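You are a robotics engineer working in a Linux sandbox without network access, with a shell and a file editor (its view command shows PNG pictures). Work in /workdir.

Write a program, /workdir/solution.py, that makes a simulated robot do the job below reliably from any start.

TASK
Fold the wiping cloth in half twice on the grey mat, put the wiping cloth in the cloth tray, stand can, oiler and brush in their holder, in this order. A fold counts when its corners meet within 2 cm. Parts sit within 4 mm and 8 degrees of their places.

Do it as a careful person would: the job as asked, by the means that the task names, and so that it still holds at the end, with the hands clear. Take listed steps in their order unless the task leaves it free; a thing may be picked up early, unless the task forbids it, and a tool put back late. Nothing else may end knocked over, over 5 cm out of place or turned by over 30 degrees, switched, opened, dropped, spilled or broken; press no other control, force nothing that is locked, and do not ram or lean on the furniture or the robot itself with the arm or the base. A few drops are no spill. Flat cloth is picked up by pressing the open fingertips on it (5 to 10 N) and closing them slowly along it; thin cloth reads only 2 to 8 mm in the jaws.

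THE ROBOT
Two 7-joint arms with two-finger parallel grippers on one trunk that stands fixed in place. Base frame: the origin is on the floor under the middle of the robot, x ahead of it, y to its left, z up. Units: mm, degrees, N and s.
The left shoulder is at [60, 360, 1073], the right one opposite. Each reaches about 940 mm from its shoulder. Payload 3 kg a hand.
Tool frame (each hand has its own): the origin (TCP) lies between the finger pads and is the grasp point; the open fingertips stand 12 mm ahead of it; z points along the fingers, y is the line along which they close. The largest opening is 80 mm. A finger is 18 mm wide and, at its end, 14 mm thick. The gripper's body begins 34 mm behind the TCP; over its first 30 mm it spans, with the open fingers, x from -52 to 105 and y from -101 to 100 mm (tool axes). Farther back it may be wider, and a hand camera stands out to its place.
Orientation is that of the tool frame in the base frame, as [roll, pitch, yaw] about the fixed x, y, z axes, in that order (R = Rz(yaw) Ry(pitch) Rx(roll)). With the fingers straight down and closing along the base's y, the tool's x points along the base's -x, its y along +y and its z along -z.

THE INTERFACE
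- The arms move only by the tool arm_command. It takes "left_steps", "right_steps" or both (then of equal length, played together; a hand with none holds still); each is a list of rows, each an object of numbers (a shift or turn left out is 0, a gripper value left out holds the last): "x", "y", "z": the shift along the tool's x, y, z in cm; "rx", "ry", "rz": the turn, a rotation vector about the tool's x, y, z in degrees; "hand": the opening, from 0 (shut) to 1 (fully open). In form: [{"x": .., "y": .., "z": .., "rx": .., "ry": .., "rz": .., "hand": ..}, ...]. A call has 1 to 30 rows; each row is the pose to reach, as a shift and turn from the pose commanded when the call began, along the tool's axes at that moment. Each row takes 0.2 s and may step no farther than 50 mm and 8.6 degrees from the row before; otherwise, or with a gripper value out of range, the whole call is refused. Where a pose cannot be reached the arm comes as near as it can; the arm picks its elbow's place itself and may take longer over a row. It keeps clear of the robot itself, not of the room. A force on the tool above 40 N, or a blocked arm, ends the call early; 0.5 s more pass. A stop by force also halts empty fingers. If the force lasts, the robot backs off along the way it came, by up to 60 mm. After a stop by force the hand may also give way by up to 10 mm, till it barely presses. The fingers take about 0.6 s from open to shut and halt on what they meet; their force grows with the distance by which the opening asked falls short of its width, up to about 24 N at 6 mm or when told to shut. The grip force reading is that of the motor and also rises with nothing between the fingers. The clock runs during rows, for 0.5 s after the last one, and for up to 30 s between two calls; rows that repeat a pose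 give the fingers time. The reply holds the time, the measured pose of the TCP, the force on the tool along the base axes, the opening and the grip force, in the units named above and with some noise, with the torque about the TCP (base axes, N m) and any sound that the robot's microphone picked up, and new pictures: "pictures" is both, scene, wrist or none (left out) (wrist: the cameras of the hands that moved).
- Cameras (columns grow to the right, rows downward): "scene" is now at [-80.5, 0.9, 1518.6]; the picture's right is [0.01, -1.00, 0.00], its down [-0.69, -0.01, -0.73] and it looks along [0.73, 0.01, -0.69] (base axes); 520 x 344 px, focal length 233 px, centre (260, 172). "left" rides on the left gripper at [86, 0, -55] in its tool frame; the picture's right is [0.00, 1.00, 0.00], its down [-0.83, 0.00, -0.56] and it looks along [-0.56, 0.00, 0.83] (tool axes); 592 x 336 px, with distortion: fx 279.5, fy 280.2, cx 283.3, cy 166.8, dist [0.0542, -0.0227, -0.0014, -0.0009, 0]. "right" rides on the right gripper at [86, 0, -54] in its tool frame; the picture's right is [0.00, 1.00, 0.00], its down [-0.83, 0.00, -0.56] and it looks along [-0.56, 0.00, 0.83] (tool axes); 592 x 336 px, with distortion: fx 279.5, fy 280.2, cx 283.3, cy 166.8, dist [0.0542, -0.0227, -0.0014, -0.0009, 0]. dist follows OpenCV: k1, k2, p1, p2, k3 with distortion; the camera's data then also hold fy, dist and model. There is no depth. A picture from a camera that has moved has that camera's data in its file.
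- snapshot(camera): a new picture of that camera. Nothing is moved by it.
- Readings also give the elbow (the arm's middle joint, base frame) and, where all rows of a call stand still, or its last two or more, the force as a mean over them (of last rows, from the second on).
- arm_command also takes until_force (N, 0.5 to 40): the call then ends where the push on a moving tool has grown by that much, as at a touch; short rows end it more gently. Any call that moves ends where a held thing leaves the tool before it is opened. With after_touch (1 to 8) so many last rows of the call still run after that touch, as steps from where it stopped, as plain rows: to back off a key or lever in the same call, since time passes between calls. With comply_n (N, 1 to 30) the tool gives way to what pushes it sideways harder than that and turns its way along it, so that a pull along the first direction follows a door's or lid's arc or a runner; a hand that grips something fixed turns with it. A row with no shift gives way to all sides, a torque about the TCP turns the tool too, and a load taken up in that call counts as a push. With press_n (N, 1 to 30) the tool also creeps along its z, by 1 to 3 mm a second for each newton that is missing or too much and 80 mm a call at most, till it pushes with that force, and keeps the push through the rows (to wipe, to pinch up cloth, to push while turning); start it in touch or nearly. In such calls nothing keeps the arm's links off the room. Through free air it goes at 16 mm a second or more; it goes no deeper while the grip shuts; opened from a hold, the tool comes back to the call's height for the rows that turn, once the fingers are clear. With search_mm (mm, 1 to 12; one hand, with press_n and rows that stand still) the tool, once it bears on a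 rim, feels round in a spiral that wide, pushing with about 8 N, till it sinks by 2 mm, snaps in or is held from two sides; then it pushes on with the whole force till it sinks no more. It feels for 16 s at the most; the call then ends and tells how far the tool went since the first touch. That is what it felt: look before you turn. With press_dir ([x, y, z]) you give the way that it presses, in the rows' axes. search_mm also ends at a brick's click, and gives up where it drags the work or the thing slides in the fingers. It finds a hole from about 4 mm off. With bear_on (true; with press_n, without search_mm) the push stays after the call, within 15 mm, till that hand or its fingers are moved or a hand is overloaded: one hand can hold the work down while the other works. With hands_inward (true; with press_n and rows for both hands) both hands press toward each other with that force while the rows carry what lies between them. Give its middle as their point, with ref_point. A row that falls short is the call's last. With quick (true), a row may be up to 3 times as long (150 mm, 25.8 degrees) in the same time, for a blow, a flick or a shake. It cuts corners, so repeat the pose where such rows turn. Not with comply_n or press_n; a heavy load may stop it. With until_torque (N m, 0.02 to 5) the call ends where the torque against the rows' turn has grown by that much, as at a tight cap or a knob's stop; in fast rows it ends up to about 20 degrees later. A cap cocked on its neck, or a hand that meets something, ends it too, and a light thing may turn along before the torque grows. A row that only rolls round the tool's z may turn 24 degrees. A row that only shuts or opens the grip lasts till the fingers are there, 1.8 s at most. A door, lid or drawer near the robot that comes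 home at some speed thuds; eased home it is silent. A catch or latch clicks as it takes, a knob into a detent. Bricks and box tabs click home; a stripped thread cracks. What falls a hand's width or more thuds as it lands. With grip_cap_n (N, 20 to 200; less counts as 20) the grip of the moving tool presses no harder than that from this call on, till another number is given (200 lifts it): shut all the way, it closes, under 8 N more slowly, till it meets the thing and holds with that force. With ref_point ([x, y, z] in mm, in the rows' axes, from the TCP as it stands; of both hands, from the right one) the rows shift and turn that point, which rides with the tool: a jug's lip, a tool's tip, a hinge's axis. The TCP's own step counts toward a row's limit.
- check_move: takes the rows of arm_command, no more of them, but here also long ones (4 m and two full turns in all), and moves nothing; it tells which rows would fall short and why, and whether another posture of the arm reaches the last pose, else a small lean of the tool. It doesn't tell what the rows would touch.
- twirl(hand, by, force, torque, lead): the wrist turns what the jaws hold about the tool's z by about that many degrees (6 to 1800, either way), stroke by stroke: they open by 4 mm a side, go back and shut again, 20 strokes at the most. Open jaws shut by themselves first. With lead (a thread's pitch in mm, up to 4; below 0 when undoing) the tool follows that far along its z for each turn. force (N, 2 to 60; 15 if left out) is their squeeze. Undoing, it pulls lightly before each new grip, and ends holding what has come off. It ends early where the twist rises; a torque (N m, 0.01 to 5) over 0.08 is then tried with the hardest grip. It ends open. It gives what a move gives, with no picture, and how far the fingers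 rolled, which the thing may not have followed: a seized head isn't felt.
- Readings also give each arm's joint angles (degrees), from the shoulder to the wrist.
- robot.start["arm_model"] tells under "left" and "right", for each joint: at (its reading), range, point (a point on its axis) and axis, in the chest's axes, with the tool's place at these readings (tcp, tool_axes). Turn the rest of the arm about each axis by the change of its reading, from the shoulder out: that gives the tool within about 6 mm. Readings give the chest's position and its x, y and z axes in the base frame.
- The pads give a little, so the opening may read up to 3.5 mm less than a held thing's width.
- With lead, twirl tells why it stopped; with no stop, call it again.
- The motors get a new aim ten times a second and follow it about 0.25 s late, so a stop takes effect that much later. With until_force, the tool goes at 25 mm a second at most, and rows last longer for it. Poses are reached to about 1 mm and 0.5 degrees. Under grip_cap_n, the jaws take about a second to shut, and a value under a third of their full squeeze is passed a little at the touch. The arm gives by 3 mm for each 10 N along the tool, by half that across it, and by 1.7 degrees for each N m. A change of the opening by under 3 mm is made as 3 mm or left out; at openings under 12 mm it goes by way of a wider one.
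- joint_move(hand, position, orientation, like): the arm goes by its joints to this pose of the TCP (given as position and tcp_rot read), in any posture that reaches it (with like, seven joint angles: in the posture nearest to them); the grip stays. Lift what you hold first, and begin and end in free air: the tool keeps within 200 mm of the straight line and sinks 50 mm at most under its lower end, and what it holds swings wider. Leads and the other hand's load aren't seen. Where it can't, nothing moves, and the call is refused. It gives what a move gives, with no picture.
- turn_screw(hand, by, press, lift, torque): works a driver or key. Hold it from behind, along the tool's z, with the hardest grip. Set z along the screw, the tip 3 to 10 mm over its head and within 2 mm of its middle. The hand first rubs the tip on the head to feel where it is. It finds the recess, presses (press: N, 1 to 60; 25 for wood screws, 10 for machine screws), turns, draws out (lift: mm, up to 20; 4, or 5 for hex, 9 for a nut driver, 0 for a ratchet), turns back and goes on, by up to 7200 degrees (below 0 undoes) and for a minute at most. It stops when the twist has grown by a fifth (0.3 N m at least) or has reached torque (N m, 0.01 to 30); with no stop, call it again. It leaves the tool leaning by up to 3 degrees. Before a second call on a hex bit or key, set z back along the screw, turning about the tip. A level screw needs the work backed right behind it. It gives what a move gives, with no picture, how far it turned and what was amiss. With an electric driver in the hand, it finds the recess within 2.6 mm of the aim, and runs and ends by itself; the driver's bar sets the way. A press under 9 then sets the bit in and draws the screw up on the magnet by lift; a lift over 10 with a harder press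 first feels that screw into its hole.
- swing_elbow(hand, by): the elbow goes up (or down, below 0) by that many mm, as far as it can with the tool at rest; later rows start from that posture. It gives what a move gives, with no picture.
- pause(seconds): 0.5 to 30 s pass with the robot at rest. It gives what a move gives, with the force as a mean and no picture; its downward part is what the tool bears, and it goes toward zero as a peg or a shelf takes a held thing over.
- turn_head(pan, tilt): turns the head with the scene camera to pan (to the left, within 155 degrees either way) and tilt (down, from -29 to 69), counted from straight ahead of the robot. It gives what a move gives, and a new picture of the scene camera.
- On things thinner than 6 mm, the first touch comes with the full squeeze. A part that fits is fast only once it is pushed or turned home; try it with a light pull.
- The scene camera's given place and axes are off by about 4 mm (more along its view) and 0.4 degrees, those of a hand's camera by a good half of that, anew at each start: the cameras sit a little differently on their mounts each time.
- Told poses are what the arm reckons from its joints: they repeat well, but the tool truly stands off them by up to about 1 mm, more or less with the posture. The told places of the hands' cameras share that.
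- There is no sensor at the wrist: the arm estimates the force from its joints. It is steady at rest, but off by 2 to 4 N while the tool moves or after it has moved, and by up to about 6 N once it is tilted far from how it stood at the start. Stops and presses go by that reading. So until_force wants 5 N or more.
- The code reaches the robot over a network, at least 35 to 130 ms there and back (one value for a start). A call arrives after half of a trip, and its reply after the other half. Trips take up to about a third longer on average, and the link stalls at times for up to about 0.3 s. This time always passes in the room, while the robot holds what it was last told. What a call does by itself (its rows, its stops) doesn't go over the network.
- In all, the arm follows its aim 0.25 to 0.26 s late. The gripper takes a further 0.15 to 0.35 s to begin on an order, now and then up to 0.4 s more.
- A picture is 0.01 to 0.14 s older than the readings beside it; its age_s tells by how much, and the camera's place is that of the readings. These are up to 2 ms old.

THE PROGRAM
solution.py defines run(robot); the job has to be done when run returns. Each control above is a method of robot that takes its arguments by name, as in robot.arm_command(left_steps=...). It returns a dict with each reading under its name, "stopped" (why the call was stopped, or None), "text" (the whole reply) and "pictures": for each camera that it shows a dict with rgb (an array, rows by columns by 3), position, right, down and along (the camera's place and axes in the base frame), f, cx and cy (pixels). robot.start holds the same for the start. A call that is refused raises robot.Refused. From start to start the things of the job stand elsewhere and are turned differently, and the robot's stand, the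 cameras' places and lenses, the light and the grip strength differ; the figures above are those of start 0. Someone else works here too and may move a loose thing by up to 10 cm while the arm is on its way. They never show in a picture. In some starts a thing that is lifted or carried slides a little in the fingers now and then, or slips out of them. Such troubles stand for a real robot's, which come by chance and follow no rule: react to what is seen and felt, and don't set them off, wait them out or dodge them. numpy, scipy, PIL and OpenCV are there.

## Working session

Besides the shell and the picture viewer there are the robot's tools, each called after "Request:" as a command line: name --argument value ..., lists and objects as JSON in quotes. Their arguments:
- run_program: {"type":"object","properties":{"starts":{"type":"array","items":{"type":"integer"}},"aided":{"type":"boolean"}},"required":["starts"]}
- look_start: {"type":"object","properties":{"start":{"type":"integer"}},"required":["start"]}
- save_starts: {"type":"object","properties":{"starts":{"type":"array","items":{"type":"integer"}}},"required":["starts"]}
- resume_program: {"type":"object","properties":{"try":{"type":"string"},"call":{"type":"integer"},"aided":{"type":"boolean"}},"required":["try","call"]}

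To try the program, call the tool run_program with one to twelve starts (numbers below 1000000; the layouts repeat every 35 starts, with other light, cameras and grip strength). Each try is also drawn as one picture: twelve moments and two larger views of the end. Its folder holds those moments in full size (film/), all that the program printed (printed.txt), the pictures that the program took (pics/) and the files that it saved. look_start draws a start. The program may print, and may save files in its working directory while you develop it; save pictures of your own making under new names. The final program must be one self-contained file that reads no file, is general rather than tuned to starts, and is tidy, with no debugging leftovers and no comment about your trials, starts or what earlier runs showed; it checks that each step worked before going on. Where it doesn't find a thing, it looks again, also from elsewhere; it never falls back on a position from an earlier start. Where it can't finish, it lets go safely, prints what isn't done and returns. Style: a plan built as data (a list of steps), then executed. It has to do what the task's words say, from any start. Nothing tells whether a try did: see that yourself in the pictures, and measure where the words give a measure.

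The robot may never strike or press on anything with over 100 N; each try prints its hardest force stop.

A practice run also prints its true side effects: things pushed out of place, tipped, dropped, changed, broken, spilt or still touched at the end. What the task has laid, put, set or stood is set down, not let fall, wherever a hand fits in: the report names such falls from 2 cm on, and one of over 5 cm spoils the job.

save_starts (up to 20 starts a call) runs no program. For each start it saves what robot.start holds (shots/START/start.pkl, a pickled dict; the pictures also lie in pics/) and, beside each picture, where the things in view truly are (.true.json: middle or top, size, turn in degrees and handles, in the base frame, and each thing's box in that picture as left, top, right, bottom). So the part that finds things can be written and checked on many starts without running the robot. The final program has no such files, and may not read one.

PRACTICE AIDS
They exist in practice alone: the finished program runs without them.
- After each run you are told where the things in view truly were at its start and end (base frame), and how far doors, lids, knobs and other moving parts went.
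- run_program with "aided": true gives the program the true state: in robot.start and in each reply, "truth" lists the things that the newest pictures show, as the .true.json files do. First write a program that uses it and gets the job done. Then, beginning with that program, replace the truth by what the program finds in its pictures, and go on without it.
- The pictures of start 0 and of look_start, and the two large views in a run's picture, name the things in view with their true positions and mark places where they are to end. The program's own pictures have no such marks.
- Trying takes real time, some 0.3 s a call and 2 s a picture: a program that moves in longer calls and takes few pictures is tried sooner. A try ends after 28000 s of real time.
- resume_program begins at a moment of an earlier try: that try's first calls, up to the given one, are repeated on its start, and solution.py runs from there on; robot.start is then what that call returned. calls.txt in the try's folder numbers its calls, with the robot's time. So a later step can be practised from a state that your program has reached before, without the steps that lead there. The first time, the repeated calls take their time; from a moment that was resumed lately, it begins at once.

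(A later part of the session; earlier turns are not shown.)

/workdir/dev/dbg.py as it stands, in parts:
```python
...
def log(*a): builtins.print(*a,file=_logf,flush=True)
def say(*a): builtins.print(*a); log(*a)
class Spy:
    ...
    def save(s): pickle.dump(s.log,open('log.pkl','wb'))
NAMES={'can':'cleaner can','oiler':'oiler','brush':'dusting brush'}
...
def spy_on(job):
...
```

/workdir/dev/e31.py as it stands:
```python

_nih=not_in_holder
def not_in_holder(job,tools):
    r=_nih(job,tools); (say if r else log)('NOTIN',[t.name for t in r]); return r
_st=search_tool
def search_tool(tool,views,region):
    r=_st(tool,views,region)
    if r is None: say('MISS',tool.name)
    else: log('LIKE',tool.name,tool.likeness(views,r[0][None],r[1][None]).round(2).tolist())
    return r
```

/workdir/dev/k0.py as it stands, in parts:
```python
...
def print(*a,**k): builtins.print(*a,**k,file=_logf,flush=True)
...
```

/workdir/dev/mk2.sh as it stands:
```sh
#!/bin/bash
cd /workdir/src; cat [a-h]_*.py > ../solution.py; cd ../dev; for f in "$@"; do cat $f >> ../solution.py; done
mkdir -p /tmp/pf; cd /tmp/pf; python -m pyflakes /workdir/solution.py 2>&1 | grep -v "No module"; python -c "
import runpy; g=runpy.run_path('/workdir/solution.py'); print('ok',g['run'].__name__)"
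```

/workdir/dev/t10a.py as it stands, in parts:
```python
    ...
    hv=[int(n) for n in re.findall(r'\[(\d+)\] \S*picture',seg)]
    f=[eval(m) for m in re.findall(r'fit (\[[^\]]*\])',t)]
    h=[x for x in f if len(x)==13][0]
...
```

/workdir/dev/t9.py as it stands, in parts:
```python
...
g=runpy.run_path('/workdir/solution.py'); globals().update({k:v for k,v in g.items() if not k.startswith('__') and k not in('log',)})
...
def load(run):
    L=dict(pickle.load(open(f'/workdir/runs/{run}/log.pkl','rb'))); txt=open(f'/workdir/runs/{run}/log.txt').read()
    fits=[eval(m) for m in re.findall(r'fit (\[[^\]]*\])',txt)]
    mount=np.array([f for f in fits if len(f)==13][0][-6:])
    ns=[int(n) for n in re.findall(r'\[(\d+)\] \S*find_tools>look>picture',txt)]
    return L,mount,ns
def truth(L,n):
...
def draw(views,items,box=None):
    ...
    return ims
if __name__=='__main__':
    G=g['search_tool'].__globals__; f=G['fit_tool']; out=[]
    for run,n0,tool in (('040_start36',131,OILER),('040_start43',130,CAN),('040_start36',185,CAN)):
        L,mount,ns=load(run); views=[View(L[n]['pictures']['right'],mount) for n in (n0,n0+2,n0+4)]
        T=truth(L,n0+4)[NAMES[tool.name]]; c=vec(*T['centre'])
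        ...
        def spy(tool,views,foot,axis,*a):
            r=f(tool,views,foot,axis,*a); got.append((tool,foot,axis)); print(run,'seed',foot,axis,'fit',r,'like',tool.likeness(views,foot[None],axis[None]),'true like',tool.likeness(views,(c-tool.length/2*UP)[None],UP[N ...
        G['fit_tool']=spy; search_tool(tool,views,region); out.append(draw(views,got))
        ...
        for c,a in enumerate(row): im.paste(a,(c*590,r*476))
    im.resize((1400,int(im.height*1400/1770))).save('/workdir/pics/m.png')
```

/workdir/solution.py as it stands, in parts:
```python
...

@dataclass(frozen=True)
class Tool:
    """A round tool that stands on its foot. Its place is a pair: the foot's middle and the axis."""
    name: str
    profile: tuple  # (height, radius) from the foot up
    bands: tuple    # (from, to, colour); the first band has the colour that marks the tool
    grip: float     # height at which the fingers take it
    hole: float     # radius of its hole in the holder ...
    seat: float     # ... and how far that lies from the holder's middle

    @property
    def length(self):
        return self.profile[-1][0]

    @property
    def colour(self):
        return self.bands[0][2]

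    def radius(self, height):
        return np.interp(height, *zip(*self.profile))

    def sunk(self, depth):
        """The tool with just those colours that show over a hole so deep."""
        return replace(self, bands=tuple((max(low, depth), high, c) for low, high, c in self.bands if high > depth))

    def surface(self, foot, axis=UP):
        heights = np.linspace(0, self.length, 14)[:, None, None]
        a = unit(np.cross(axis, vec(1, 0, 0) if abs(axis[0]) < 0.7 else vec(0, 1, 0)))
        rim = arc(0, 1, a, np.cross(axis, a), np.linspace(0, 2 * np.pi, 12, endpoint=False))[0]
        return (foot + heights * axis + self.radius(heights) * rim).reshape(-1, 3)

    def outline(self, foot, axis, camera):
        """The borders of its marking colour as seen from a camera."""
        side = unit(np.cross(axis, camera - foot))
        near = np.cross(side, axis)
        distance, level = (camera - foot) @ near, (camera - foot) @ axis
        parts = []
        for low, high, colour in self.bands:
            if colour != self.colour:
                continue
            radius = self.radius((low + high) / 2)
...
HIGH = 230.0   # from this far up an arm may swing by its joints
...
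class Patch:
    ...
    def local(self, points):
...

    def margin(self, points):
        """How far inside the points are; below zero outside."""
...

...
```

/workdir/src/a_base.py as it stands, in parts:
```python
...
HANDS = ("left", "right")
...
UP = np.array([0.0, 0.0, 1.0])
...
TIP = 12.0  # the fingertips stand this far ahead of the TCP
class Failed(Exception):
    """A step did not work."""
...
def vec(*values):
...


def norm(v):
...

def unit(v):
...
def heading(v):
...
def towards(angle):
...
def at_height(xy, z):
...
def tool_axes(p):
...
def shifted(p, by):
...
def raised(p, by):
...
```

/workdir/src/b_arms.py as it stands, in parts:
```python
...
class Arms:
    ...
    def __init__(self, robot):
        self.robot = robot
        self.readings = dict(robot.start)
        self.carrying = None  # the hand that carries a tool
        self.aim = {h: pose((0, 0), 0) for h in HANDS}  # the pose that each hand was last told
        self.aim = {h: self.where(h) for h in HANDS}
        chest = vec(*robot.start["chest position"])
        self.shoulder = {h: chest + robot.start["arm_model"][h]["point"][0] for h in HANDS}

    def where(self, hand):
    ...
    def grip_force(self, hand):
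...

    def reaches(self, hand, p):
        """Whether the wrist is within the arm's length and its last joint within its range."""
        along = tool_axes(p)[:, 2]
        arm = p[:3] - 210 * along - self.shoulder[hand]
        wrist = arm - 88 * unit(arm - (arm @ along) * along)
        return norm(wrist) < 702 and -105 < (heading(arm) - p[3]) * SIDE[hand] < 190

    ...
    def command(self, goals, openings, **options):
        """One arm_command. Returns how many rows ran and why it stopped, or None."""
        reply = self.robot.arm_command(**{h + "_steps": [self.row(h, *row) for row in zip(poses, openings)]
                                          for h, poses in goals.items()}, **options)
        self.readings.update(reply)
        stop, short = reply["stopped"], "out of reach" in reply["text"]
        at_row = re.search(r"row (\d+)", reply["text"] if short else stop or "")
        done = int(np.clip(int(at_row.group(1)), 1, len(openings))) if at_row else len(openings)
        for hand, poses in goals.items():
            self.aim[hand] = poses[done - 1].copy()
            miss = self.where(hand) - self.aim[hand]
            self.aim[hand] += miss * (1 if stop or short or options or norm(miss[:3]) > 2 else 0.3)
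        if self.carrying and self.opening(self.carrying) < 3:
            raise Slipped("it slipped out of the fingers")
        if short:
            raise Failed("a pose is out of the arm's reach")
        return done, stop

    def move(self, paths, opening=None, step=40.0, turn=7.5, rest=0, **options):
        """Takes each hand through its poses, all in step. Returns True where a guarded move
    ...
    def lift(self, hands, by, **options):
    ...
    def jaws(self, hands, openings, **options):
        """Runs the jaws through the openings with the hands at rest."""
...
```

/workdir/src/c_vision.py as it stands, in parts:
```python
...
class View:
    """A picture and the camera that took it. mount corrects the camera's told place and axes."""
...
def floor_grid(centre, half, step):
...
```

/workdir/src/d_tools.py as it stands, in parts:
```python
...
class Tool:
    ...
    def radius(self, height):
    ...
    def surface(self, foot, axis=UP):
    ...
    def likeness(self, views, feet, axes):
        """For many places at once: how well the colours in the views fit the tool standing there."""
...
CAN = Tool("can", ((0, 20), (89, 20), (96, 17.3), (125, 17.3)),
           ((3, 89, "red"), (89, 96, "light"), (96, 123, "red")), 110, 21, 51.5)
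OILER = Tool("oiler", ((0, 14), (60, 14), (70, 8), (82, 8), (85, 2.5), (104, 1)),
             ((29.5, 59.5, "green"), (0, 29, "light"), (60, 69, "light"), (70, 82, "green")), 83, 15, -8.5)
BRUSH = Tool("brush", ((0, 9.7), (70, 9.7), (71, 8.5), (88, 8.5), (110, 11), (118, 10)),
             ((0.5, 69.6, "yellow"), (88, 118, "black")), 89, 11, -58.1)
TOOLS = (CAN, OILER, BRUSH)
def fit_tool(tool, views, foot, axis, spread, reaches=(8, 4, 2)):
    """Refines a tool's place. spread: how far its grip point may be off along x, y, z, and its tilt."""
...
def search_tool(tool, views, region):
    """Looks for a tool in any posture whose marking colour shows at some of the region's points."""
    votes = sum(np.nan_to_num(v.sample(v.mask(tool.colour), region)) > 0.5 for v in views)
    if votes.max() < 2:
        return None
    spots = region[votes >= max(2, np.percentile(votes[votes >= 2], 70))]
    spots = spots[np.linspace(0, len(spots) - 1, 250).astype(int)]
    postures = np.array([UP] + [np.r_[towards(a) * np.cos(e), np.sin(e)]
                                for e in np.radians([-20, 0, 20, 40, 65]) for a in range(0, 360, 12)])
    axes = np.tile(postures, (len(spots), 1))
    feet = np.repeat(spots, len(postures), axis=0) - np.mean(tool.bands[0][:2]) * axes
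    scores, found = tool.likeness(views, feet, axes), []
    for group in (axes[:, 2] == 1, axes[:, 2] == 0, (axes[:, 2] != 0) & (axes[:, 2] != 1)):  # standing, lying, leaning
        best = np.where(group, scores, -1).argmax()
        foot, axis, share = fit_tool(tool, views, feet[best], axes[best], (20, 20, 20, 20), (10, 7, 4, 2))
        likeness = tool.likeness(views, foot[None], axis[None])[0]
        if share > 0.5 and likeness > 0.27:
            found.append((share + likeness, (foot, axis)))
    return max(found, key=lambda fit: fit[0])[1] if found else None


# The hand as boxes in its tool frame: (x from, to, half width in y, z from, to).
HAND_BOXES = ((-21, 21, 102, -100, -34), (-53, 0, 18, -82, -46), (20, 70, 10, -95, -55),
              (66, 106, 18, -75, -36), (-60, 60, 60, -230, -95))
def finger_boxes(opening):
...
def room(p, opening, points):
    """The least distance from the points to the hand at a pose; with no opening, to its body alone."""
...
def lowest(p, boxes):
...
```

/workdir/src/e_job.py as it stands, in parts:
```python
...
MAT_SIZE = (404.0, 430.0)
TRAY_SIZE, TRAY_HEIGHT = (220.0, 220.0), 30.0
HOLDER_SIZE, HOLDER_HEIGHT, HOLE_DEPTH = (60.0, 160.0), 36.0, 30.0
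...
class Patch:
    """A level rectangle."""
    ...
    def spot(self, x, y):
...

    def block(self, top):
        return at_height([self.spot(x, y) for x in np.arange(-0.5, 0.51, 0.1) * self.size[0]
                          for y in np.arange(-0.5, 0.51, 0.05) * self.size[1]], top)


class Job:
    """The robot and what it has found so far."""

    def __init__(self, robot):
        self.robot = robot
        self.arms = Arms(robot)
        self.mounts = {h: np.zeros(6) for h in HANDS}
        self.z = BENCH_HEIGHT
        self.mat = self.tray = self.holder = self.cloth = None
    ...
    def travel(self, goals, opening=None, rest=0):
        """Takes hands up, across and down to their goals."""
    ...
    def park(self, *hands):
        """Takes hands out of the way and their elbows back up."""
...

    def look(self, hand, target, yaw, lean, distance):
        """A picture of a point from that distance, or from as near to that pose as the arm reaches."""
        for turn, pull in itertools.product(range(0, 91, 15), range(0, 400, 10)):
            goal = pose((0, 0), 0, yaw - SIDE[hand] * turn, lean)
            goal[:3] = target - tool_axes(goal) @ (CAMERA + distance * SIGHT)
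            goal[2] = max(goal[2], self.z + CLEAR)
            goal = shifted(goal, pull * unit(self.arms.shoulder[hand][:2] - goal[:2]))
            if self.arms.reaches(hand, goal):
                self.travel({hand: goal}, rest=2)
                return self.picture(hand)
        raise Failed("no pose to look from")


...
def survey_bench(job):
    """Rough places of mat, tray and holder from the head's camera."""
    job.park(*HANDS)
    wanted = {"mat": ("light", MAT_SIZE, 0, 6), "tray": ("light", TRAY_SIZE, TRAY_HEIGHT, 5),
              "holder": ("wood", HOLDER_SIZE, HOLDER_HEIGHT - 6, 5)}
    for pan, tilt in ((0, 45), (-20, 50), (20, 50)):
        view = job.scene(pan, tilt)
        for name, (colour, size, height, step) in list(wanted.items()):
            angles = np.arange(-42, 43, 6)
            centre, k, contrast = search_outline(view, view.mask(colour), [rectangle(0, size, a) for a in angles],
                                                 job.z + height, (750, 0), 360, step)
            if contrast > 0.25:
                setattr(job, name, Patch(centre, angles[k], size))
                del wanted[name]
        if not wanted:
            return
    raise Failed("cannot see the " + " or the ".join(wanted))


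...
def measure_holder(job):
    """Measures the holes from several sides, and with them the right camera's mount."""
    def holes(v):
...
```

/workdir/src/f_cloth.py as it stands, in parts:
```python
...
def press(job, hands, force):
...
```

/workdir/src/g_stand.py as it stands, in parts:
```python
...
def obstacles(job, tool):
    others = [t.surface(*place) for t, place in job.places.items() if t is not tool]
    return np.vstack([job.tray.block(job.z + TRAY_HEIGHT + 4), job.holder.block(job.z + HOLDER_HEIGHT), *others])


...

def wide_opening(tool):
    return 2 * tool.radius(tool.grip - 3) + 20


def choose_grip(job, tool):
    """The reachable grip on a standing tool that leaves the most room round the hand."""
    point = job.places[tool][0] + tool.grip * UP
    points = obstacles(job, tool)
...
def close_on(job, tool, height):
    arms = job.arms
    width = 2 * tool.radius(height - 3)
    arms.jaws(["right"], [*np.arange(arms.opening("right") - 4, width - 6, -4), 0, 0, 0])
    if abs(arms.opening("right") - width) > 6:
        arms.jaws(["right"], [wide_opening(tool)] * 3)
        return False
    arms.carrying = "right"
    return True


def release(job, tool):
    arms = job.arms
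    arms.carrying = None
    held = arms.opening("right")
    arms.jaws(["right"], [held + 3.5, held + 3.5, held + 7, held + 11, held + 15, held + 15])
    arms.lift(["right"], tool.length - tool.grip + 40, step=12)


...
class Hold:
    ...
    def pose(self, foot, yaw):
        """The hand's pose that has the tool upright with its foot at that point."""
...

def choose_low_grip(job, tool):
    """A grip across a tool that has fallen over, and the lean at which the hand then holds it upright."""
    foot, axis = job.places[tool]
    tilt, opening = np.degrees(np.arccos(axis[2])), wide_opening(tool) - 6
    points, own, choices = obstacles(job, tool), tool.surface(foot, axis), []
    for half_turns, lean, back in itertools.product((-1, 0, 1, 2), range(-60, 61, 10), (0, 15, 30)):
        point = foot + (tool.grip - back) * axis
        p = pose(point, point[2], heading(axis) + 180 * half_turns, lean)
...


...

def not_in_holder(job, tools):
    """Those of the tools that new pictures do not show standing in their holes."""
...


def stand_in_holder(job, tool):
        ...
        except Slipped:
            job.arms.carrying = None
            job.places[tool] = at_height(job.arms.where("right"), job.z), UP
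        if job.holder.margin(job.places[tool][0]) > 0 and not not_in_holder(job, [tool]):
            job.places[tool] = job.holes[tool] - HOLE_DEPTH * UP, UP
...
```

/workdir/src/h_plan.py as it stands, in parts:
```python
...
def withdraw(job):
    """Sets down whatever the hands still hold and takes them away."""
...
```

View /workdir/runs/045_start74/film.png

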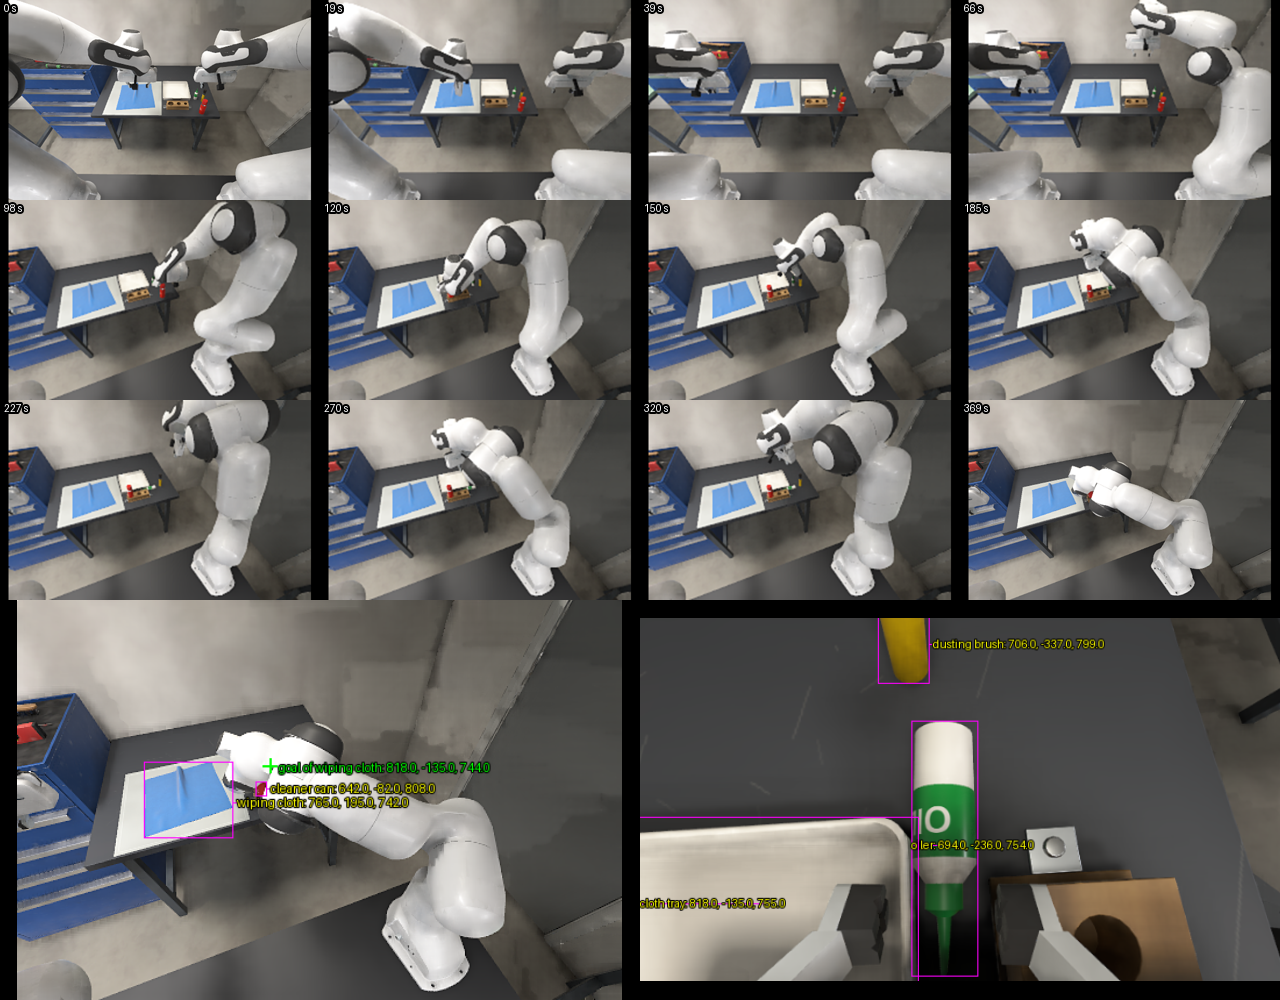

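```bash
cd /workdir/runs; grep -A22 "release>lift t=170.8" 045_start43/log.txt | cut -c1-200; cat > /workdir/dev/t11.py <<'EOF'
exec(open('/workdir/dev/t9.py').read().split("if __name__")[0].replace("len(f)==13","len(f)==10"))
run,n0,tool=sys.argv[1],int(sys.argv[2]),{t.name:t for t in TOOLS}[sys.argv[3]]
G=g['search_tool'].__globals__; f=G['fit_tool']
L,mount,ns=load(run); views=[View(L[n]['pictures']['right'],mount) for n in (n0,n0+2,n0+4)]
T=truth(L,n0+4)[NAMES[tool.name]]; c=vec(*T['centre']); print(T)
region=np.vstack([at_height(floor_grid(c+(30,0,0),260,6).reshape(-1,2),740+h) for h in range(8,130,7)])
got=[]
def spy(tool,views,foot,axis,*a):
    r=f(tool,views,foot,axis,*a); got.append((tool,r[0],r[1])); print('seed',foot,axis,'fit',r,'like',tool.likeness(views,foot[None],axis[None]),tool.likeness(views,r[0][None],r[1][None])); return r
G['fit_tool']=spy; print(G['search_tool'](tool,views,region))
print('true like',tool.likeness(views,(c-tool.length/2*UP)[None],UP[None]))
im=Image.new('RGB',(1770,476))
for c,a in enumerate(draw(views,got)): im.paste(a,(c*590,0))
im.resize((1400,376)).save('/workdir/pics/m.png')
EOF
cd /tmp/pf; python /workdir/dev/t11.py 045_start43 69 can
```

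```text
[67] release>lift t=170.8  | r [ 644.8 -302.6  906.5  -75.1   40.     0.1] F[0.2, 0.4, 0.5] o=49.3 g=0.0 
[68] look>travel t=177.0  | r [ 713.4 -429.6 1039.1   70.1   11.8    0. ] F[-1.3, 0.3, -0.2] o=49.3 g=0.1 
[69] g>find_tools>look>picture t=None right 
      ['taken']
[70] look>travel t=180.6  | r [ 635.  -318.4 1038.6   -0.    12.2   -0.2] F[-0.9, -0.1, -0.1] o=49.3 g=0.0 
[71] g>find_tools>look>picture t=None right 
      ['taken']
[72] look>travel t=183.9  | r [ 703.3 -210.8 1038.   -64.8   12.1   -0.3] F[-0.7, -0.2, -0.3] o=49.3 g=0.0 
[73] g>find_tools>look>picture t=None right 
      ['taken']
   share 0.45
   share 0.19
   share 0.23
MISS can
   share 0.93
   share 0.35
   share 0.93
LIKE oiler [0.6100000143051147]
   share 0.93
   share 0.87
   share 0.31
   share 0.43
LIKE brush [0.8299999833106995]
{'name': 'cleaner can', 'centre': [646.0, -303.0, 802.0], 'size': [40.0, 40.0, 125.0], 'yaw': -66.0, 'tilt': 0, 'foot_top_z': [740.0, 865.0]}
seed [ 644. -299.  751.] [0. 0. 1.] fit (array([ 645.3, -303.2,  740.7]), array([-0., -0.,  1.]), np.float64(0.9315068493150684)) like [0.6] [0.8]
seed [ 654.8 -362.7  846. ] [-0.1  1.   0. ] fit (array([ 649.2, -365.8,  829.5]), array([-0. ,  1. ,  0.2]), np.float64(0.20634920634920634)) like [0.4] [0.3]
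seed [ 642.  -306.3  776.3] [0.  0.4 0.9] fit (array([ 647.3, -307.2,  785.5]), array([0. , 0.5, 0.9]), np.float64(0.30158730158730157)) like [0.5] [0.3]
(array([ 645.3, -303.2,  740.7]), array([-0., -0.,  1.]))
true like [0.7]
```

View /workdir/pics/m.png

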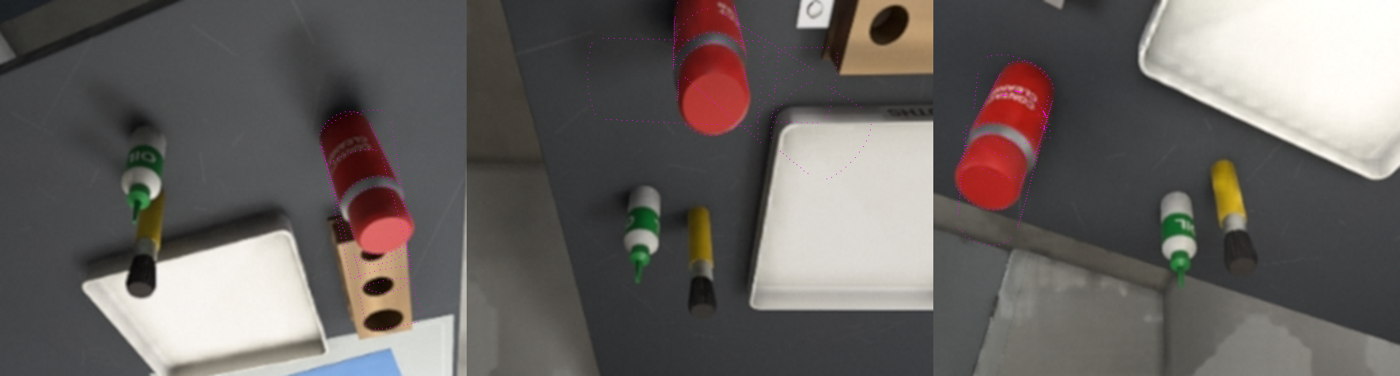

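```bash
cd /workdir/src; python - <<'EOF'
def sub(path, old, new):
    s=open(path).read(); assert s.count(old)==1,(path,old[:50],s.count(old)); open(path,'w').write(s.replace(old,new))
def between(path,a,b,new):
    s=open(path).read(); i=s.index(a); j=s.index(b,i) if b else len(s); open(path,'w').write(s[:i]+new+s[j:])
sub('b_arms.py','''        self.carrying = None  # the hand that carries a tool
''','''        self.tool_width = None  # of the tool that the right hand carries
''')
sub('b_arms.py','''        if self.carrying and self.opening(self.carrying) < 3:
''','''        if self.tool_width and (self.opening("right") < self.tool_width - 5 or "left the tool" in (stop or "")):
''')
sub('b_arms.py','''    def reaches(self''','''    def holds(self, hand):
        return self.grip_force(hand) > 2.5 and self.opening(hand) > 1.5

    def reaches(self''')
between('d_tools.py','    postures = np.array([UP]','# The hand as boxes','''    random, found = np.random.default_rng(0), []
    for rises in ((90,), (0,), (-20, 20, 40, 65)):  # standing, lying, leaning
        postures = np.array([np.r_[towards(a) * towards(e)[0], towards(e)[1]] for e in rises for a in range(0, 360, 12)])
        axes = np.tile(postures, (len(spots), 1))
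        feet = np.repeat(spots, len(postures), axis=0) - np.mean(tool.bands[0][:2]) * axes
        for spread in (9, 6, 3):
            best = np.tile(tool.likeness(views, feet, axes).argsort()[-40:], 20)
            feet = feet[best] + random.normal(0, spread, (len(best), 3))
            axes = unit(axes[best] + random.normal(0, spread / 200, (len(best), 3)))
        best = tool.likeness(views, feet, axes).argmax()
        foot, axis, share = fit_tool(tool, views, feet[best], axes[best], (20, 20, 20, 20), (10, 7, 4, 2))
        likeness = tool.likeness(views, foot[None], axis[None])[0]
        if share > 0.5 and likeness > 0.27:
            found.append((share + likeness, (foot, axis)))
    return max(found, key=lambda fit: fit[0])[1] if found else None


''')
between('e_job.py','    def block(self, top):','class Job','''    def rim(self, top):
        corners = [self.spot(*vec(*self.size) * signs / 2) for signs in ((1, 1), (1, -1), (-1, -1), (-1, 1))]
        return at_height(np.linspace(corners, np.roll(corners, 1, axis=0), 40).reshape(-1, 2), top)

    def block(self, top):
        return np.vstack([Patch(self.centre, self.angle, (width, self.size[1])).rim(top)
                          for width in (self.size[0], self.size[0] / 3)])


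''')
sub('e_job.py','''    def look(self, hand''','''    def set_down(self, hands):
        """Lowers hands until what they hold is borne, and opens them."""
        arms = self.arms
        arms.lift(hands, self.z + 18 - min(arms.aim[h][2] for h in hands), step=3, until_force=5)
        arms.jaws(hands, [max(map(arms.opening, hands)) + 18] * 4)

    def look(self, hand''')
between('h_plan.py','    arms = job.arms\n    arms.carrying = None','    job.park(*HANDS)','''    job.arms.tool_width = None
    holding = [h for h in HANDS if job.arms.holds(h)]
    if holding:
        job.set_down(holding)
''')
sub('g_stand.py','job.tray.block(job.z + TRAY_HEIGHT + 4)','job.tray.rim(job.z + TRAY_HEIGHT + 2)')
sub('g_stand.py','    arms.carrying = "right"\n','    arms.tool_width = arms.opening("right")\n')
sub('g_stand.py','    arms.carrying = None\n    held','    arms.tool_width = None\n    held')
between('g_stand.py','def choose_low_grip','def not_in_holder','''def choose_low_grip(job, tool, foot, axis):
    """A grip across a tool that has fallen over, the lean at which the hand then holds it upright,
    and the height on the tool. None where the hand has no room."""
    tilt, opening = np.degrees(np.arccos(axis[2])), wide_opening(tool) - 6
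    points, own, choices = obstacles(job, tool), tool.surface(foot, axis), []
    floor = max(job.z, own[:, 2].min())
    for half_turns, lean, back in itertools.product((-1, 0, 1, 2), range(-60, 61, 10), (0, 15, 30, 45)):
        height, standing = tool.grip - back, lean + (-tilt if half_turns % 2 else tilt)
        point = foot + height * axis
        p = pose(point, point[2], heading(axis) + 180 * half_turns, lean)
        p = raised(p, max(0, floor + 2 - lowest(p, finger_boxes(opening))))
        if (-75 <= standing <= 52 and lowest(p, HAND_BOXES) > floor + 4 and room(p, None, own) > 2
                and lowest(pose((0, 0), height, 0, standing), HAND_BOXES) > 8
                and job.arms.reaches("right", p) and job.arms.reaches("right", raised(p, 150))):
            free = min(room(raised(p, up), low_opening(tool, height), points) for up in (0, 30, 60))
            if free > 2:
                choices.append((min(free, 8) - abs(standing) / 30 - back / 20, p, standing, height))
    return max(choices, key=lambda choice: choice[0])[1:] if choices else None


def draw_out(job, tool):
    """Presses the shut fingertips on a tool that lies hemmed in and draws it along its length
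    toward the open bench, until the jaws fit round it."""
    arms, (foot, axis) = job.arms, job.places[tool]
    points, way = obstacles(job, tool), at_height(unit(axis[:2]), 0)
    way *= np.sign(way @ (np.mean(job.homes, axis=0) - foot - tool.length / 2 * axis))
    for distance in range(40, 241, 20):
        if choose_low_grip(job, tool, foot + (distance - 20) * way, axis):
            touches = [pose(point, point[2] + tool.radius(0) + TIP, heading(way) + turn)
                       for point in (foot + 20 * axis, foot + 45 * axis) for turn in range(-270, 271, 90)]
            paths = [np.linspace(p, shifted(p, distance * way), 8) for p in touches]
            paths = [path for path in paths if all(arms.reaches("right", p) for p in path)]
            path = max(paths, key=lambda path: min(room(p, 1, points) for p in path), default=None)
            if path is not None and min(room(p, 1, points) for p in path) > 2:
                job.travel({"right": raised(path[0], 12)}, 0)
                press(job, ["right"], 4)
                arms.move({"right": shifted(arms.aim["right"], distance * way)}, step=8, press_n=4)
                arms.lift(["right"], 40)
                job.places[tool] = foot + distance * way, axis
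                return
    raise Failed(f"cannot get at the {tool.name} where it lies")


def stand_up(job, tool):
    """Picks a fallen tool up and stands it on a free place where a tool stood before."""
    arms, choice = job.arms, choose_low_grip(job, tool, *job.places[tool])
    if choice is None:
        return draw_out(job, tool)
    grip, lean, height = choice
    job.travel({"right": raised(grip, 45)}, low_opening(tool, height))
    arms.move({"right": grip}, step=4, until_force=8)
    if not close_on(job, tool, height):
        return
    foot_in_hand = (job.places[tool][0] - arms.where("right")[:3]) @ tool_axes(grip)
    points, choices = obstacles(job, tool), []
    for home, yaw in itertools.product(job.homes, range(-90, 201, 15)):
        p = pose((0, 0), 0, yaw, lean)
        p = shifted(p, home - tool_axes(p) @ foot_in_hand)
        if arms.reaches("right", p) and arms.reaches("right", raised(p, 150)):
            free = min(room(p, wide_opening(tool), points), norm(points[:, :2] - home[:2]).min() - 25, 15)
            choices.append((free - abs(yaw - grip[3]) / 40 - norm(home - grip[:3]) / 100, p))
    if not choices:
        raise Failed(f"no place to stand the {tool.name}")
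    goal = max(choices, key=lambda choice: choice[0])[1]
    high = job.z + tool.grip + 150
    arms.move({"right": [raised(grip, 20), pose(grip, high - 50, *grip[3:]), pose(goal, high, *goal[3:]),
                         raised(goal, 12)]}, step=15, turn=5)
    arms.lift(["right"], -22, step=3, until_force=5)
    job.places[tool] = goal[:3] + tool_axes(goal) @ foot_in_hand, UP
    release(job, tool)


def after_slip(job, tool):
    """Sets down what may still hang in the fingers, and takes the hand up and off it."""
    arms = job.arms
    arms.tool_width = None
    if arms.holds("right"):
        job.set_down(["right"])
    arms.jaws(["right"], [wide_opening(tool)] * 2)
    arms.lift(["right"], 60, step=12)
    job.places[tool] = at_height(arms.where("right"), job.z), UP


''')
sub('g_stand.py','''            job.arms.carrying = None
            job.places[tool] = at_height(job.arms.where("right"), job.z), UP
''','''            after_slip(job, tool)
''')
# one opening rule for any height on the tool
sub('g_stand.py','''def wide_opening(tool):
    return 2 * tool.radius(tool.grip - 3) + 20
''','''def wide_opening(tool):
    return 2 * tool.radius(tool.grip - 3) + 20


def low_opening(tool, height):
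    return 2 * tool.radius(np.arange(height - 12, height + 13)).max() + 12
''')
sub('g_stand.py','''    tilt, opening = np.degrees(np.arccos(axis[2])), wide_opening(tool) - 6
    points, own, choices = obstacles(job, tool), tool.surface(foot, axis), []
    floor = max(job.z, own[:, 2].min())
''','''    points, own, choices = obstacles(job, tool), tool.surface(foot, axis), []
    tilt, floor = np.degrees(np.arccos(axis[2])), max(job.z, own[:, 2].min())
''')
sub('g_stand.py','''        point = foot + height * axis
''','''        point, opening = foot + height * axis, low_opening(tool, height)
''')
sub('g_stand.py','room(raised(p, up), low_opening(tool, height), points)','room(raised(p, up), opening, points)')
sub('g_stand.py','''    width = 2 * tool.radius(height - 3)
    arms.jaws(["right"], [*np.arange(arms.opening("right") - 4, width - 6, -4), 0, 0, 0])
    if abs(arms.opening("right") - width) > 6:
        arms.jaws(["right"], [wide_opening(tool)] * 3)
        return False
''','''    widths, wide = 2 * tool.radius(np.arange(height - 12, height + 1)), arms.opening("right")
    arms.jaws(["right"], [*np.arange(wide - 4, widths.max() - 6, -4), 0, 0, 0])
    if not widths.max() - 8 < arms.opening("right") < wide - 4:
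        arms.jaws(["right"], [wide] * 3)
        return False
''')
sub('g_stand.py','''    widths, wide = 2 * tool.radius(np.arange(height - 12, height + 1)), arms.opening("right")
    arms.jaws(["right"], [*np.arange(wide - 4, widths.max() - 6, -4), 0, 0, 0])
    if not widths.max() - 8 < arms''','''    width, wide = 2 * tool.radius(height - 3), arms.opening("right")
    arms.jaws(["right"], [*np.arange(wide - 4, width - 6, -4), 0, 0, 0])
    if not width - 6 < arms''')
EOF
grep -n carrying *.py; cd ../dev; cat > e33.py <<'EOF'

def run(robot):
    robot=Spy(robot); job=Job(robot); job.z=740.; spy_on(job)
    job.mat=Patch(vec(760,200),0,MAT_SIZE); job.tray=Patch(vec(818,-135.),0,TRAY_SIZE); job.holder=Patch(vec(641.8,-134.6),0,HOLDER_SIZE)
    job.homes=[vec(586,-308,740),vec(734,-287,740),vec(706,-337,740)]
    job.arms.lift(['right'],100); measure_holder(job)
    job.places={CAN:(job.holes[CAN]-30*UP,UP),BRUSH:(vec(706,-337,740),UP),OILER:(vec(650,-250,740),UP)}
    try: stand_in_holder(job,OILER); withdraw(job)
    except Exception as e: log(traceback.format_exc()); say('ERROR',repr(e)[:150])
    robot.save()
EOF
./mk2.sh dbg.py e31.py e33.py
```

```text
ok run
```

Request:
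resume_program --try "045_start74" --call 74 --aided true

```text
start 74: the program crashed; ended at 231 s after 33 calls; force stops 0; side effects: none; picture: runs/046_start74/film.png
truly, at the start (base frame, mm): wiping cloth middle [765.0, 195.0, 742.0], its own corners [[604.0, 327.0, 741.0], [633.0, 33.0, 741.0], [926.0, 79.0, 741.0], [899.0, 343.0, 741.0]], 95% lying open; grey mat top [760.0, 200.0, 740.0], turned -90.0 degrees; cloth tray top [818.0, -135.0, 744.0], turned -90.0 degrees; cleaner can middle [586.0, -308.0, 802.0], turned -89.0 degrees; oiler middle [734.0, -287.0, 792.0], turned -116.0 degrees; dusting brush middle [706.0, -337.0, 799.0], turned -56.0 degrees
truly, at the end (base frame, mm): wiping cloth middle [765.0, 195.0, 742.0], its own corners [[604.0, 327.0, 741.0], [633.0, 33.0, 741.0], [926.0, 79.0, 741.0], [899.0, 343.0, 741.0]], 95% lying open; grey mat top [760.0, 200.0, 740.0], turned -90.0 degrees; cloth tray top [818.0, -135.0, 744.0], turned -90.0 degrees; cleaner can middle [642.0, -82.0, 808.0], turned -89.0 degrees; oiler middle [694.0, -236.0, 754.0], turned 177.0 degrees; dusting brush middle [706.0, -337.0, 799.0], turned -56.0 degrees; cloth tray middle [818.0, -135.0, 755.0], turned -90.0 degrees
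Traceback (most recent call last):
  File "solution.py", line 1442, in run
    job.arms.lift(['right'],100); measure_holder(job)
                                  ~~~~~~~~~~~~~~^^^^^
  File "solution.py", line 675, in measure_holder
    raise Failed("cannot make out the holder's holes")
<run_path>.Failed: cannot make out the holder's holes
```

```bash
cd /workdir/runs; grep -vE "taken|share|look>|LIKE" 046*/log.txt | cut -c1-200 | head -70
```

```text
[1] lift t=166.4  | r [ 643.6 -251.   959.1   39.3   20.1   -0.1] F[0.2, 0.5, 1.2] o=0.0 g=30.5 
   fit [636.94, -195.07, 776.03, -89.09, 0.03, 0.12, 1.07, -0.0, 0.0, -0.0] 0.16
   fit [637.05, -194.79, 776.0, -89.26, -0.92, 0.46, 1.71, -0.02, -0.04, -0.01] 0.13
   fit [639.69, -192.51, 775.92, -87.01, 0.9, 0.51, 0.05, -0.02, 0.04, 0.01] 0.18
```

```bash
cd /workdir/dev; grep -m3 "fit \[" ../runs/045_start74/log.txt | tail -1; python - <<'EOF'
import re
t=open('/workdir/runs/045_start74/log.txt').read()
v=[f for f in map(eval,re.findall(r'fit (\[[^\]]*\])',t)) if len(f)==10][0]
s=open('e33.py').read()
s=s.replace("measure_holder(job)",f"v=vec(*{v}); job.holder=Patch(v[:2],v[3],HOLDER_SIZE); job.mounts['right'][:]=v[-6:]; job.holes={{t:at_height(job.holder.spot(0,t.seat),v[2]) for t in TOOLS}}")
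open('e33.py','w').write(s)
EOF
./mk2.sh dbg.py e31.py e33.py
```

```text
   fit [642.37, -134.3, 776.05, -0.0, 1.36, 1.8, 2.84, -0.06, 0.05, 0.0] 1.0
ok run
```

Request:
resume_program --try "045_start74" --call 74 --aided true

```text
start 74: the program ran to its end; ended at 176 s after 7 calls; force stops 0; side effects: none; picture: runs/047_start74/film.png
truly, at the start (base frame, mm): wiping cloth middle [765.0, 195.0, 742.0], its own corners [[604.0, 327.0, 741.0], [633.0, 33.0, 741.0], [926.0, 79.0, 741.0], [899.0, 343.0, 741.0]], 95% lying open; grey mat top [760.0, 200.0, 740.0], turned -90.0 degrees; cloth tray top [818.0, -135.0, 744.0], turned -90.0 degrees; cleaner can middle [586.0, -308.0, 802.0], turned -89.0 degrees; oiler middle [734.0, -287.0, 792.0], turned -116.0 degrees; dusting brush middle [706.0, -337.0, 799.0], turned -56.0 degrees
truly, at the end (base frame, mm): wiping cloth middle [765.0, 195.0, 742.0], its own corners [[604.0, 327.0, 741.0], [633.0, 33.0, 741.0], [926.0, 79.0, 741.0], [899.0, 343.0, 741.0]], 95% lying open; grey mat top [760.0, 200.0, 740.0], turned -90.0 degrees; cloth tray top [818.0, -135.0, 744.0], turned -90.0 degrees; cleaner can middle [642.0, -82.0, 808.0], turned -89.0 degrees; oiler middle [664.0, -308.0, 754.0], turned 10.0 degrees; dusting brush middle [706.0, -337.0, 799.0], turned -56.0 degrees; cloth tray middle [818.0, -135.0, 755.0], turned -90.0 degrees
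ERROR Failed('cannot get at the oiler where it lies')
```

```bash
cd /workdir/runs; grep -vE "taken|share|look>|LIKE" 047*/log.txt | cut -c1-200 | head -50
```

```text
[1] lift t=167.4  | r [ 642.6 -250.7  969.8   59.7   19.9   -0.1] F[-0.8, 1.0, 1.3] o=0.0 g=30.4 
FIND oiler at [ 664. -308.  702.] tilt 90 err [-8.7 51.1 52.3] 90.7
FIND brush at [ 706. -337.  740.] tilt 0 err [0.8 0.6 0. ] 0.0
Traceback (most recent call last):
  File "solution.py", line 1444, in run
    try: stand_in_holder(job,OILER); withdraw(job)
         ~~~~~~~~~~~~~~~^^^^^^^^^^^
  File "solution.py", line 1289, in stand_in_holder
    stand_up(job, tool)
    ~~~~~~~~^^^^^^^^^^^
  File "solution.py", line 1234, in stand_up
    return draw_out(job, tool)
  File "solution.py", line 1227, in draw_out
    raise Failed(f"cannot get at the {tool.name} where it lies")
<run_path>.Failed: cannot get at the oiler where it lies

ERROR Failed('cannot get at the oiler where it lies')
```

```bash
cd /workdir/src; python - <<'EOF'
def between(path,a,b,new):
    s=open(path).read(); i=s.index(a); j=s.index(b,i) if b else len(s); open(path,'w').write(s[:i]+new+s[j:])
between('g_stand.py','def choose_low_grip','def after_slip','''@dataclass
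class LowGrip:
    """A grip across a tool that has fallen over."""
    pose: np.ndarray
    height: float    # on the tool
    standing: float  # the hand's lean that has the tool upright ...
    lying: float     # ... and the one that has it level

    def can_stand(self):
        return -72 <= self.standing <= 52 and lowest(pose((0, 0), self.height, 0, self.standing), HAND_BOXES) > 8


def choose_low_grip(job, tool, foot, axis):
    """The best grip on a fallen tool, if the hand has room for any."""
    points, own, choices = obstacles(job, tool), tool.surface(foot, axis), []
    tilt, floor = np.degrees(np.arccos(axis[2])), max(job.z, own[:, 2].min())
    for half_turns, lean, height in itertools.product((-1, 0, 1, 2), range(-60, 61, 10), np.arange(tool.grip, 10, -12)):
        point, opening, sign = foot + height * axis, low_opening(tool, height), (-1) ** half_turns
        p = pose(point, point[2], heading(axis) + 180 * half_turns, lean)
        p = raised(p, max(0, floor + 2 - lowest(p, finger_boxes(opening))))
        if (job.arms.reaches("right", p) and job.arms.reaches("right", raised(p, 240))
                and lowest(p, HAND_BOXES) > floor + 4 and room(p, None, own) > 2):
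            grip = LowGrip(p, height, lean + sign * tilt, lean + sign * (tilt - 90))
            free = min(room(raised(p, up), opening, points) for up in (0, 30, 60))
            if grip.can_stand():
                choices.append((free, 20 - abs(grip.standing) / 30 + height / 20, grip))
            elif abs(grip.lying) < 45:
                choices.append((free, -abs(grip.lying) / 30 - abs(height - tool.length / 2) / 20, grip))
    choices = [(min(free, 8) + merit, grip) for free, merit, grip in choices if free > 2]
    return max(choices, key=lambda choice: choice[0])[1] if choices else None


def draw_out(job, tool):
    """Presses the shut fingertips on a tool that lies hemmed in, and draws it along its length
    until the jaws fit round it."""
    arms, (foot, axis) = job.arms, job.places[tool]
    points = obstacles(job, tool)
    for distance, sign in itertools.product(range(20, 221, 20), (1, -1)):
        way = sign * at_height(unit(axis[:2]), 0)
        shift, middle = (distance + 15) * way, foot + tool.length / 2 * axis
        swept = Patch((middle + shift / 2)[:2], heading(way), (tool.length + distance + 15, 2 * tool.radius(0)))
        on_bench = job.front.local(middle + shift)[0] > 30 and norm(middle + shift - job.homes).min() < 130
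        if on_bench and swept.margin(points).max() < 6 and choose_low_grip(job, tool, foot + distance * way, axis):
            touches = [pose(point, point[2] + tool.radius(0) + TIP, heading(way) + turn)
                       for point in (foot + 20 * axis, foot + 50 * axis) for turn in range(-270, 271, 90)]
            for path in (np.linspace(p, shifted(p, shift), 8) for p in touches):
                if all(arms.reaches("right", p) and room(p, 1, points) > 2 for p in path):
                    job.travel({"right": raised(path[0], 12)}, 0)
                    press(job, ["right"], 4)
                    arms.move({"right": shifted(arms.aim["right"], shift)}, step=8, press_n=4)
                    arms.lift(["right"], 40)
                    job.places[tool] = foot + shift, axis
                    return
    raise Failed(f"cannot get at the {tool.name} where it lies")


def stand_up(job, tool):
    """Picks a fallen tool up and stands it on a free place where a tool stood before. Where the only grip
    does not allow that, it is first laid on the mat, which has room for a better one."""
    arms, grip = job.arms, choose_low_grip(job, tool, *job.places[tool])
    if grip is None:
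        return draw_out(job, tool)
    job.travel({"right": raised(grip.pose, 45)}, low_opening(tool, grip.height))
    arms.move({"right": grip.pose}, step=4, until_force=8)
    if not close_on(job, tool, grip.height):
        return
    start = arms.where("right")
    foot_in_hand = (job.places[tool][0] - start[:3]) @ tool_axes(start)
    on_mat = at_height(job.mat.spot(-50, 130 - job.mat.size[1] / 2), job.z + tool.radius(0))
    spots, lean = (job.homes, grip.standing) if grip.can_stand() else ([on_mat], grip.lying)
    points, choices = obstacles(job, tool), []
    for spot, yaw in itertools.product(spots, range(-90, 201, 15)):
        p = pose((0, 0), 0, yaw, lean)
        p = shifted(p, spot - tool_axes(p) @ foot_in_hand)
        if arms.reaches("right", p) and arms.reaches("right", pose(p, job.z + HIGH + 25, *p[3:])):
            free = min(room(p, wide_opening(tool), points), norm(points[:, :2] - spot[:2]).min() - 25, 15)
            choices.append((free - abs(yaw - start[3]) / 40 - norm(spot - start[:3]) / 100, p))
    if not choices:
        raise Failed(f"no place to set the {tool.name} down")
    goal = max(choices, key=lambda choice: choice[0])[1]
    arms.move({"right": [*(pose(p, job.z + HIGH + 25, *p[3:]) for p in (start, goal)), raised(goal, 12)]}, step=20, turn=5)
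    arms.lift(["right"], -22, step=2, until_force=5)
    job.places[tool] = goal[:3] + tool_axes(goal) @ foot_in_hand, UP
    release(job, tool)


''')
EOF
cd ../dev; sed -i 's/job.homes=\[/job.front=Patch(vec(550,-15.),0,(0,0)); job.homes=[/' e33.py; ./mk2.sh dbg.py e31.py e33.py
cat > t12.py <<'EOF'
import runpy,pickle,sys,json,time,numpy as np
from multiprocessing import Pool
g=runpy.run_path('/workdir/solution.py'); globals().update({k:v for k,v in g.items() if not k.startswith('__') and k not in('log',)})
class R:
    start=pickle.load(open('/workdir/shots/0/start.pkl','rb'))
class Moved(Exception): pass
def one(seed):
    rng=np.random.default_rng(seed); job=Job(R); job.z=740.
    job.mat=Patch(vec(760,200),0,MAT_SIZE); job.tray=Patch(vec(818,-135.),0,TRAY_SIZE); job.holder=Patch(vec(641.8,-134.6),0,HOLDER_SIZE); job.front=Patch(vec(550,-15.),0,(0,0))
    job.holes={t:at_height(job.holder.spot(0,t.seat),776) for t in TOOLS}
    T={t['name']:t for t in json.load(open(f'/workdir/shots/{seed%35}/pics/000_scene.true.json'))['things']}
    job.homes=[at_height(vec(*T[NAMES[t.name]]['centre']),740) for t in TOOLS]; k=rng.integers(3); tool=TOOLS[k]
    job.places={t:((job.holes[t]-30*UP) if i<k else job.homes[i],UP) for i,t in enumerate(TOOLS)}
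    pts=obstacles(job,tool)
    for _ in range(200):
        s=min(1,rng.uniform(0,1.6)); p=job.homes[k][:2]*(1-s)+s*vec(645,-250)+rng.normal(0,10,2)
        a=rng.uniform(0,360); axis=at_height(towards(a),0); foot=at_height(p,740+tool.radius(0))+10*axis
        def free(f):
            own=tool.surface(f,axis); P=Patch((f+tool.length/2*axis)[:2],a,(tool.length,2*tool.radius(0)))
            return P.margin(pts).max()<0 and job.holder.margin(own).max()<0 and job.tray.margin(own).max()<0 and P.centre[0]>555 and P.centre[1]>-415
        if not free(foot): continue
        side=np.cross(axis,UP)*2
        for i in range(int(abs(rng.normal(0,15)))):
            if not free(foot+side): break
            foot=foot+side
        break
    job.places[tool]=foot,axis; t0=time.time()
    gr=choose_low_grip(job,tool,foot,axis)
    if gr: return tool.name,'A' if gr.can_stand() else 'B',foot,a,time.time()-t0
    def tr(*a,**k): raise Moved
    job.travel=tr
    try: draw_out(job,tool)
    except Moved: return tool.name,'C',foot,a,time.time()-t0
    except Failed: return tool.name,'X',foot,a,time.time()-t0,[h[:2] for h in job.homes]
if __name__=='__main__':
    import collections
    r=Pool(4).map(one,range(int(sys.argv[1])))
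    print(sorted(collections.Counter(x[:2] for x in r).items()), max(x[4] for x in r), np.mean([x[4] for x in r]))
    for x in r:
        if x[1]=='X': print(x[0],x[2],round(x[3]),*x[5])
EOF
cd /tmp/pf; nproc; time python /workdir/dev/t12.py 200
```

```text
ok run
2
[(('brush', 'A'), 65), (('brush', 'B'), 8), (('brush', 'C'), 1), (('can', 'A'), 45), (('can', 'B'), 9), (('can', 'C'), 1), (('oiler', 'A'), 62), (('oiler', 'B'), 9)] 1.1109297275543213 0.31938822865486144
real	0m19.072s
user	0m35.109s
sys	0m0.188s
```

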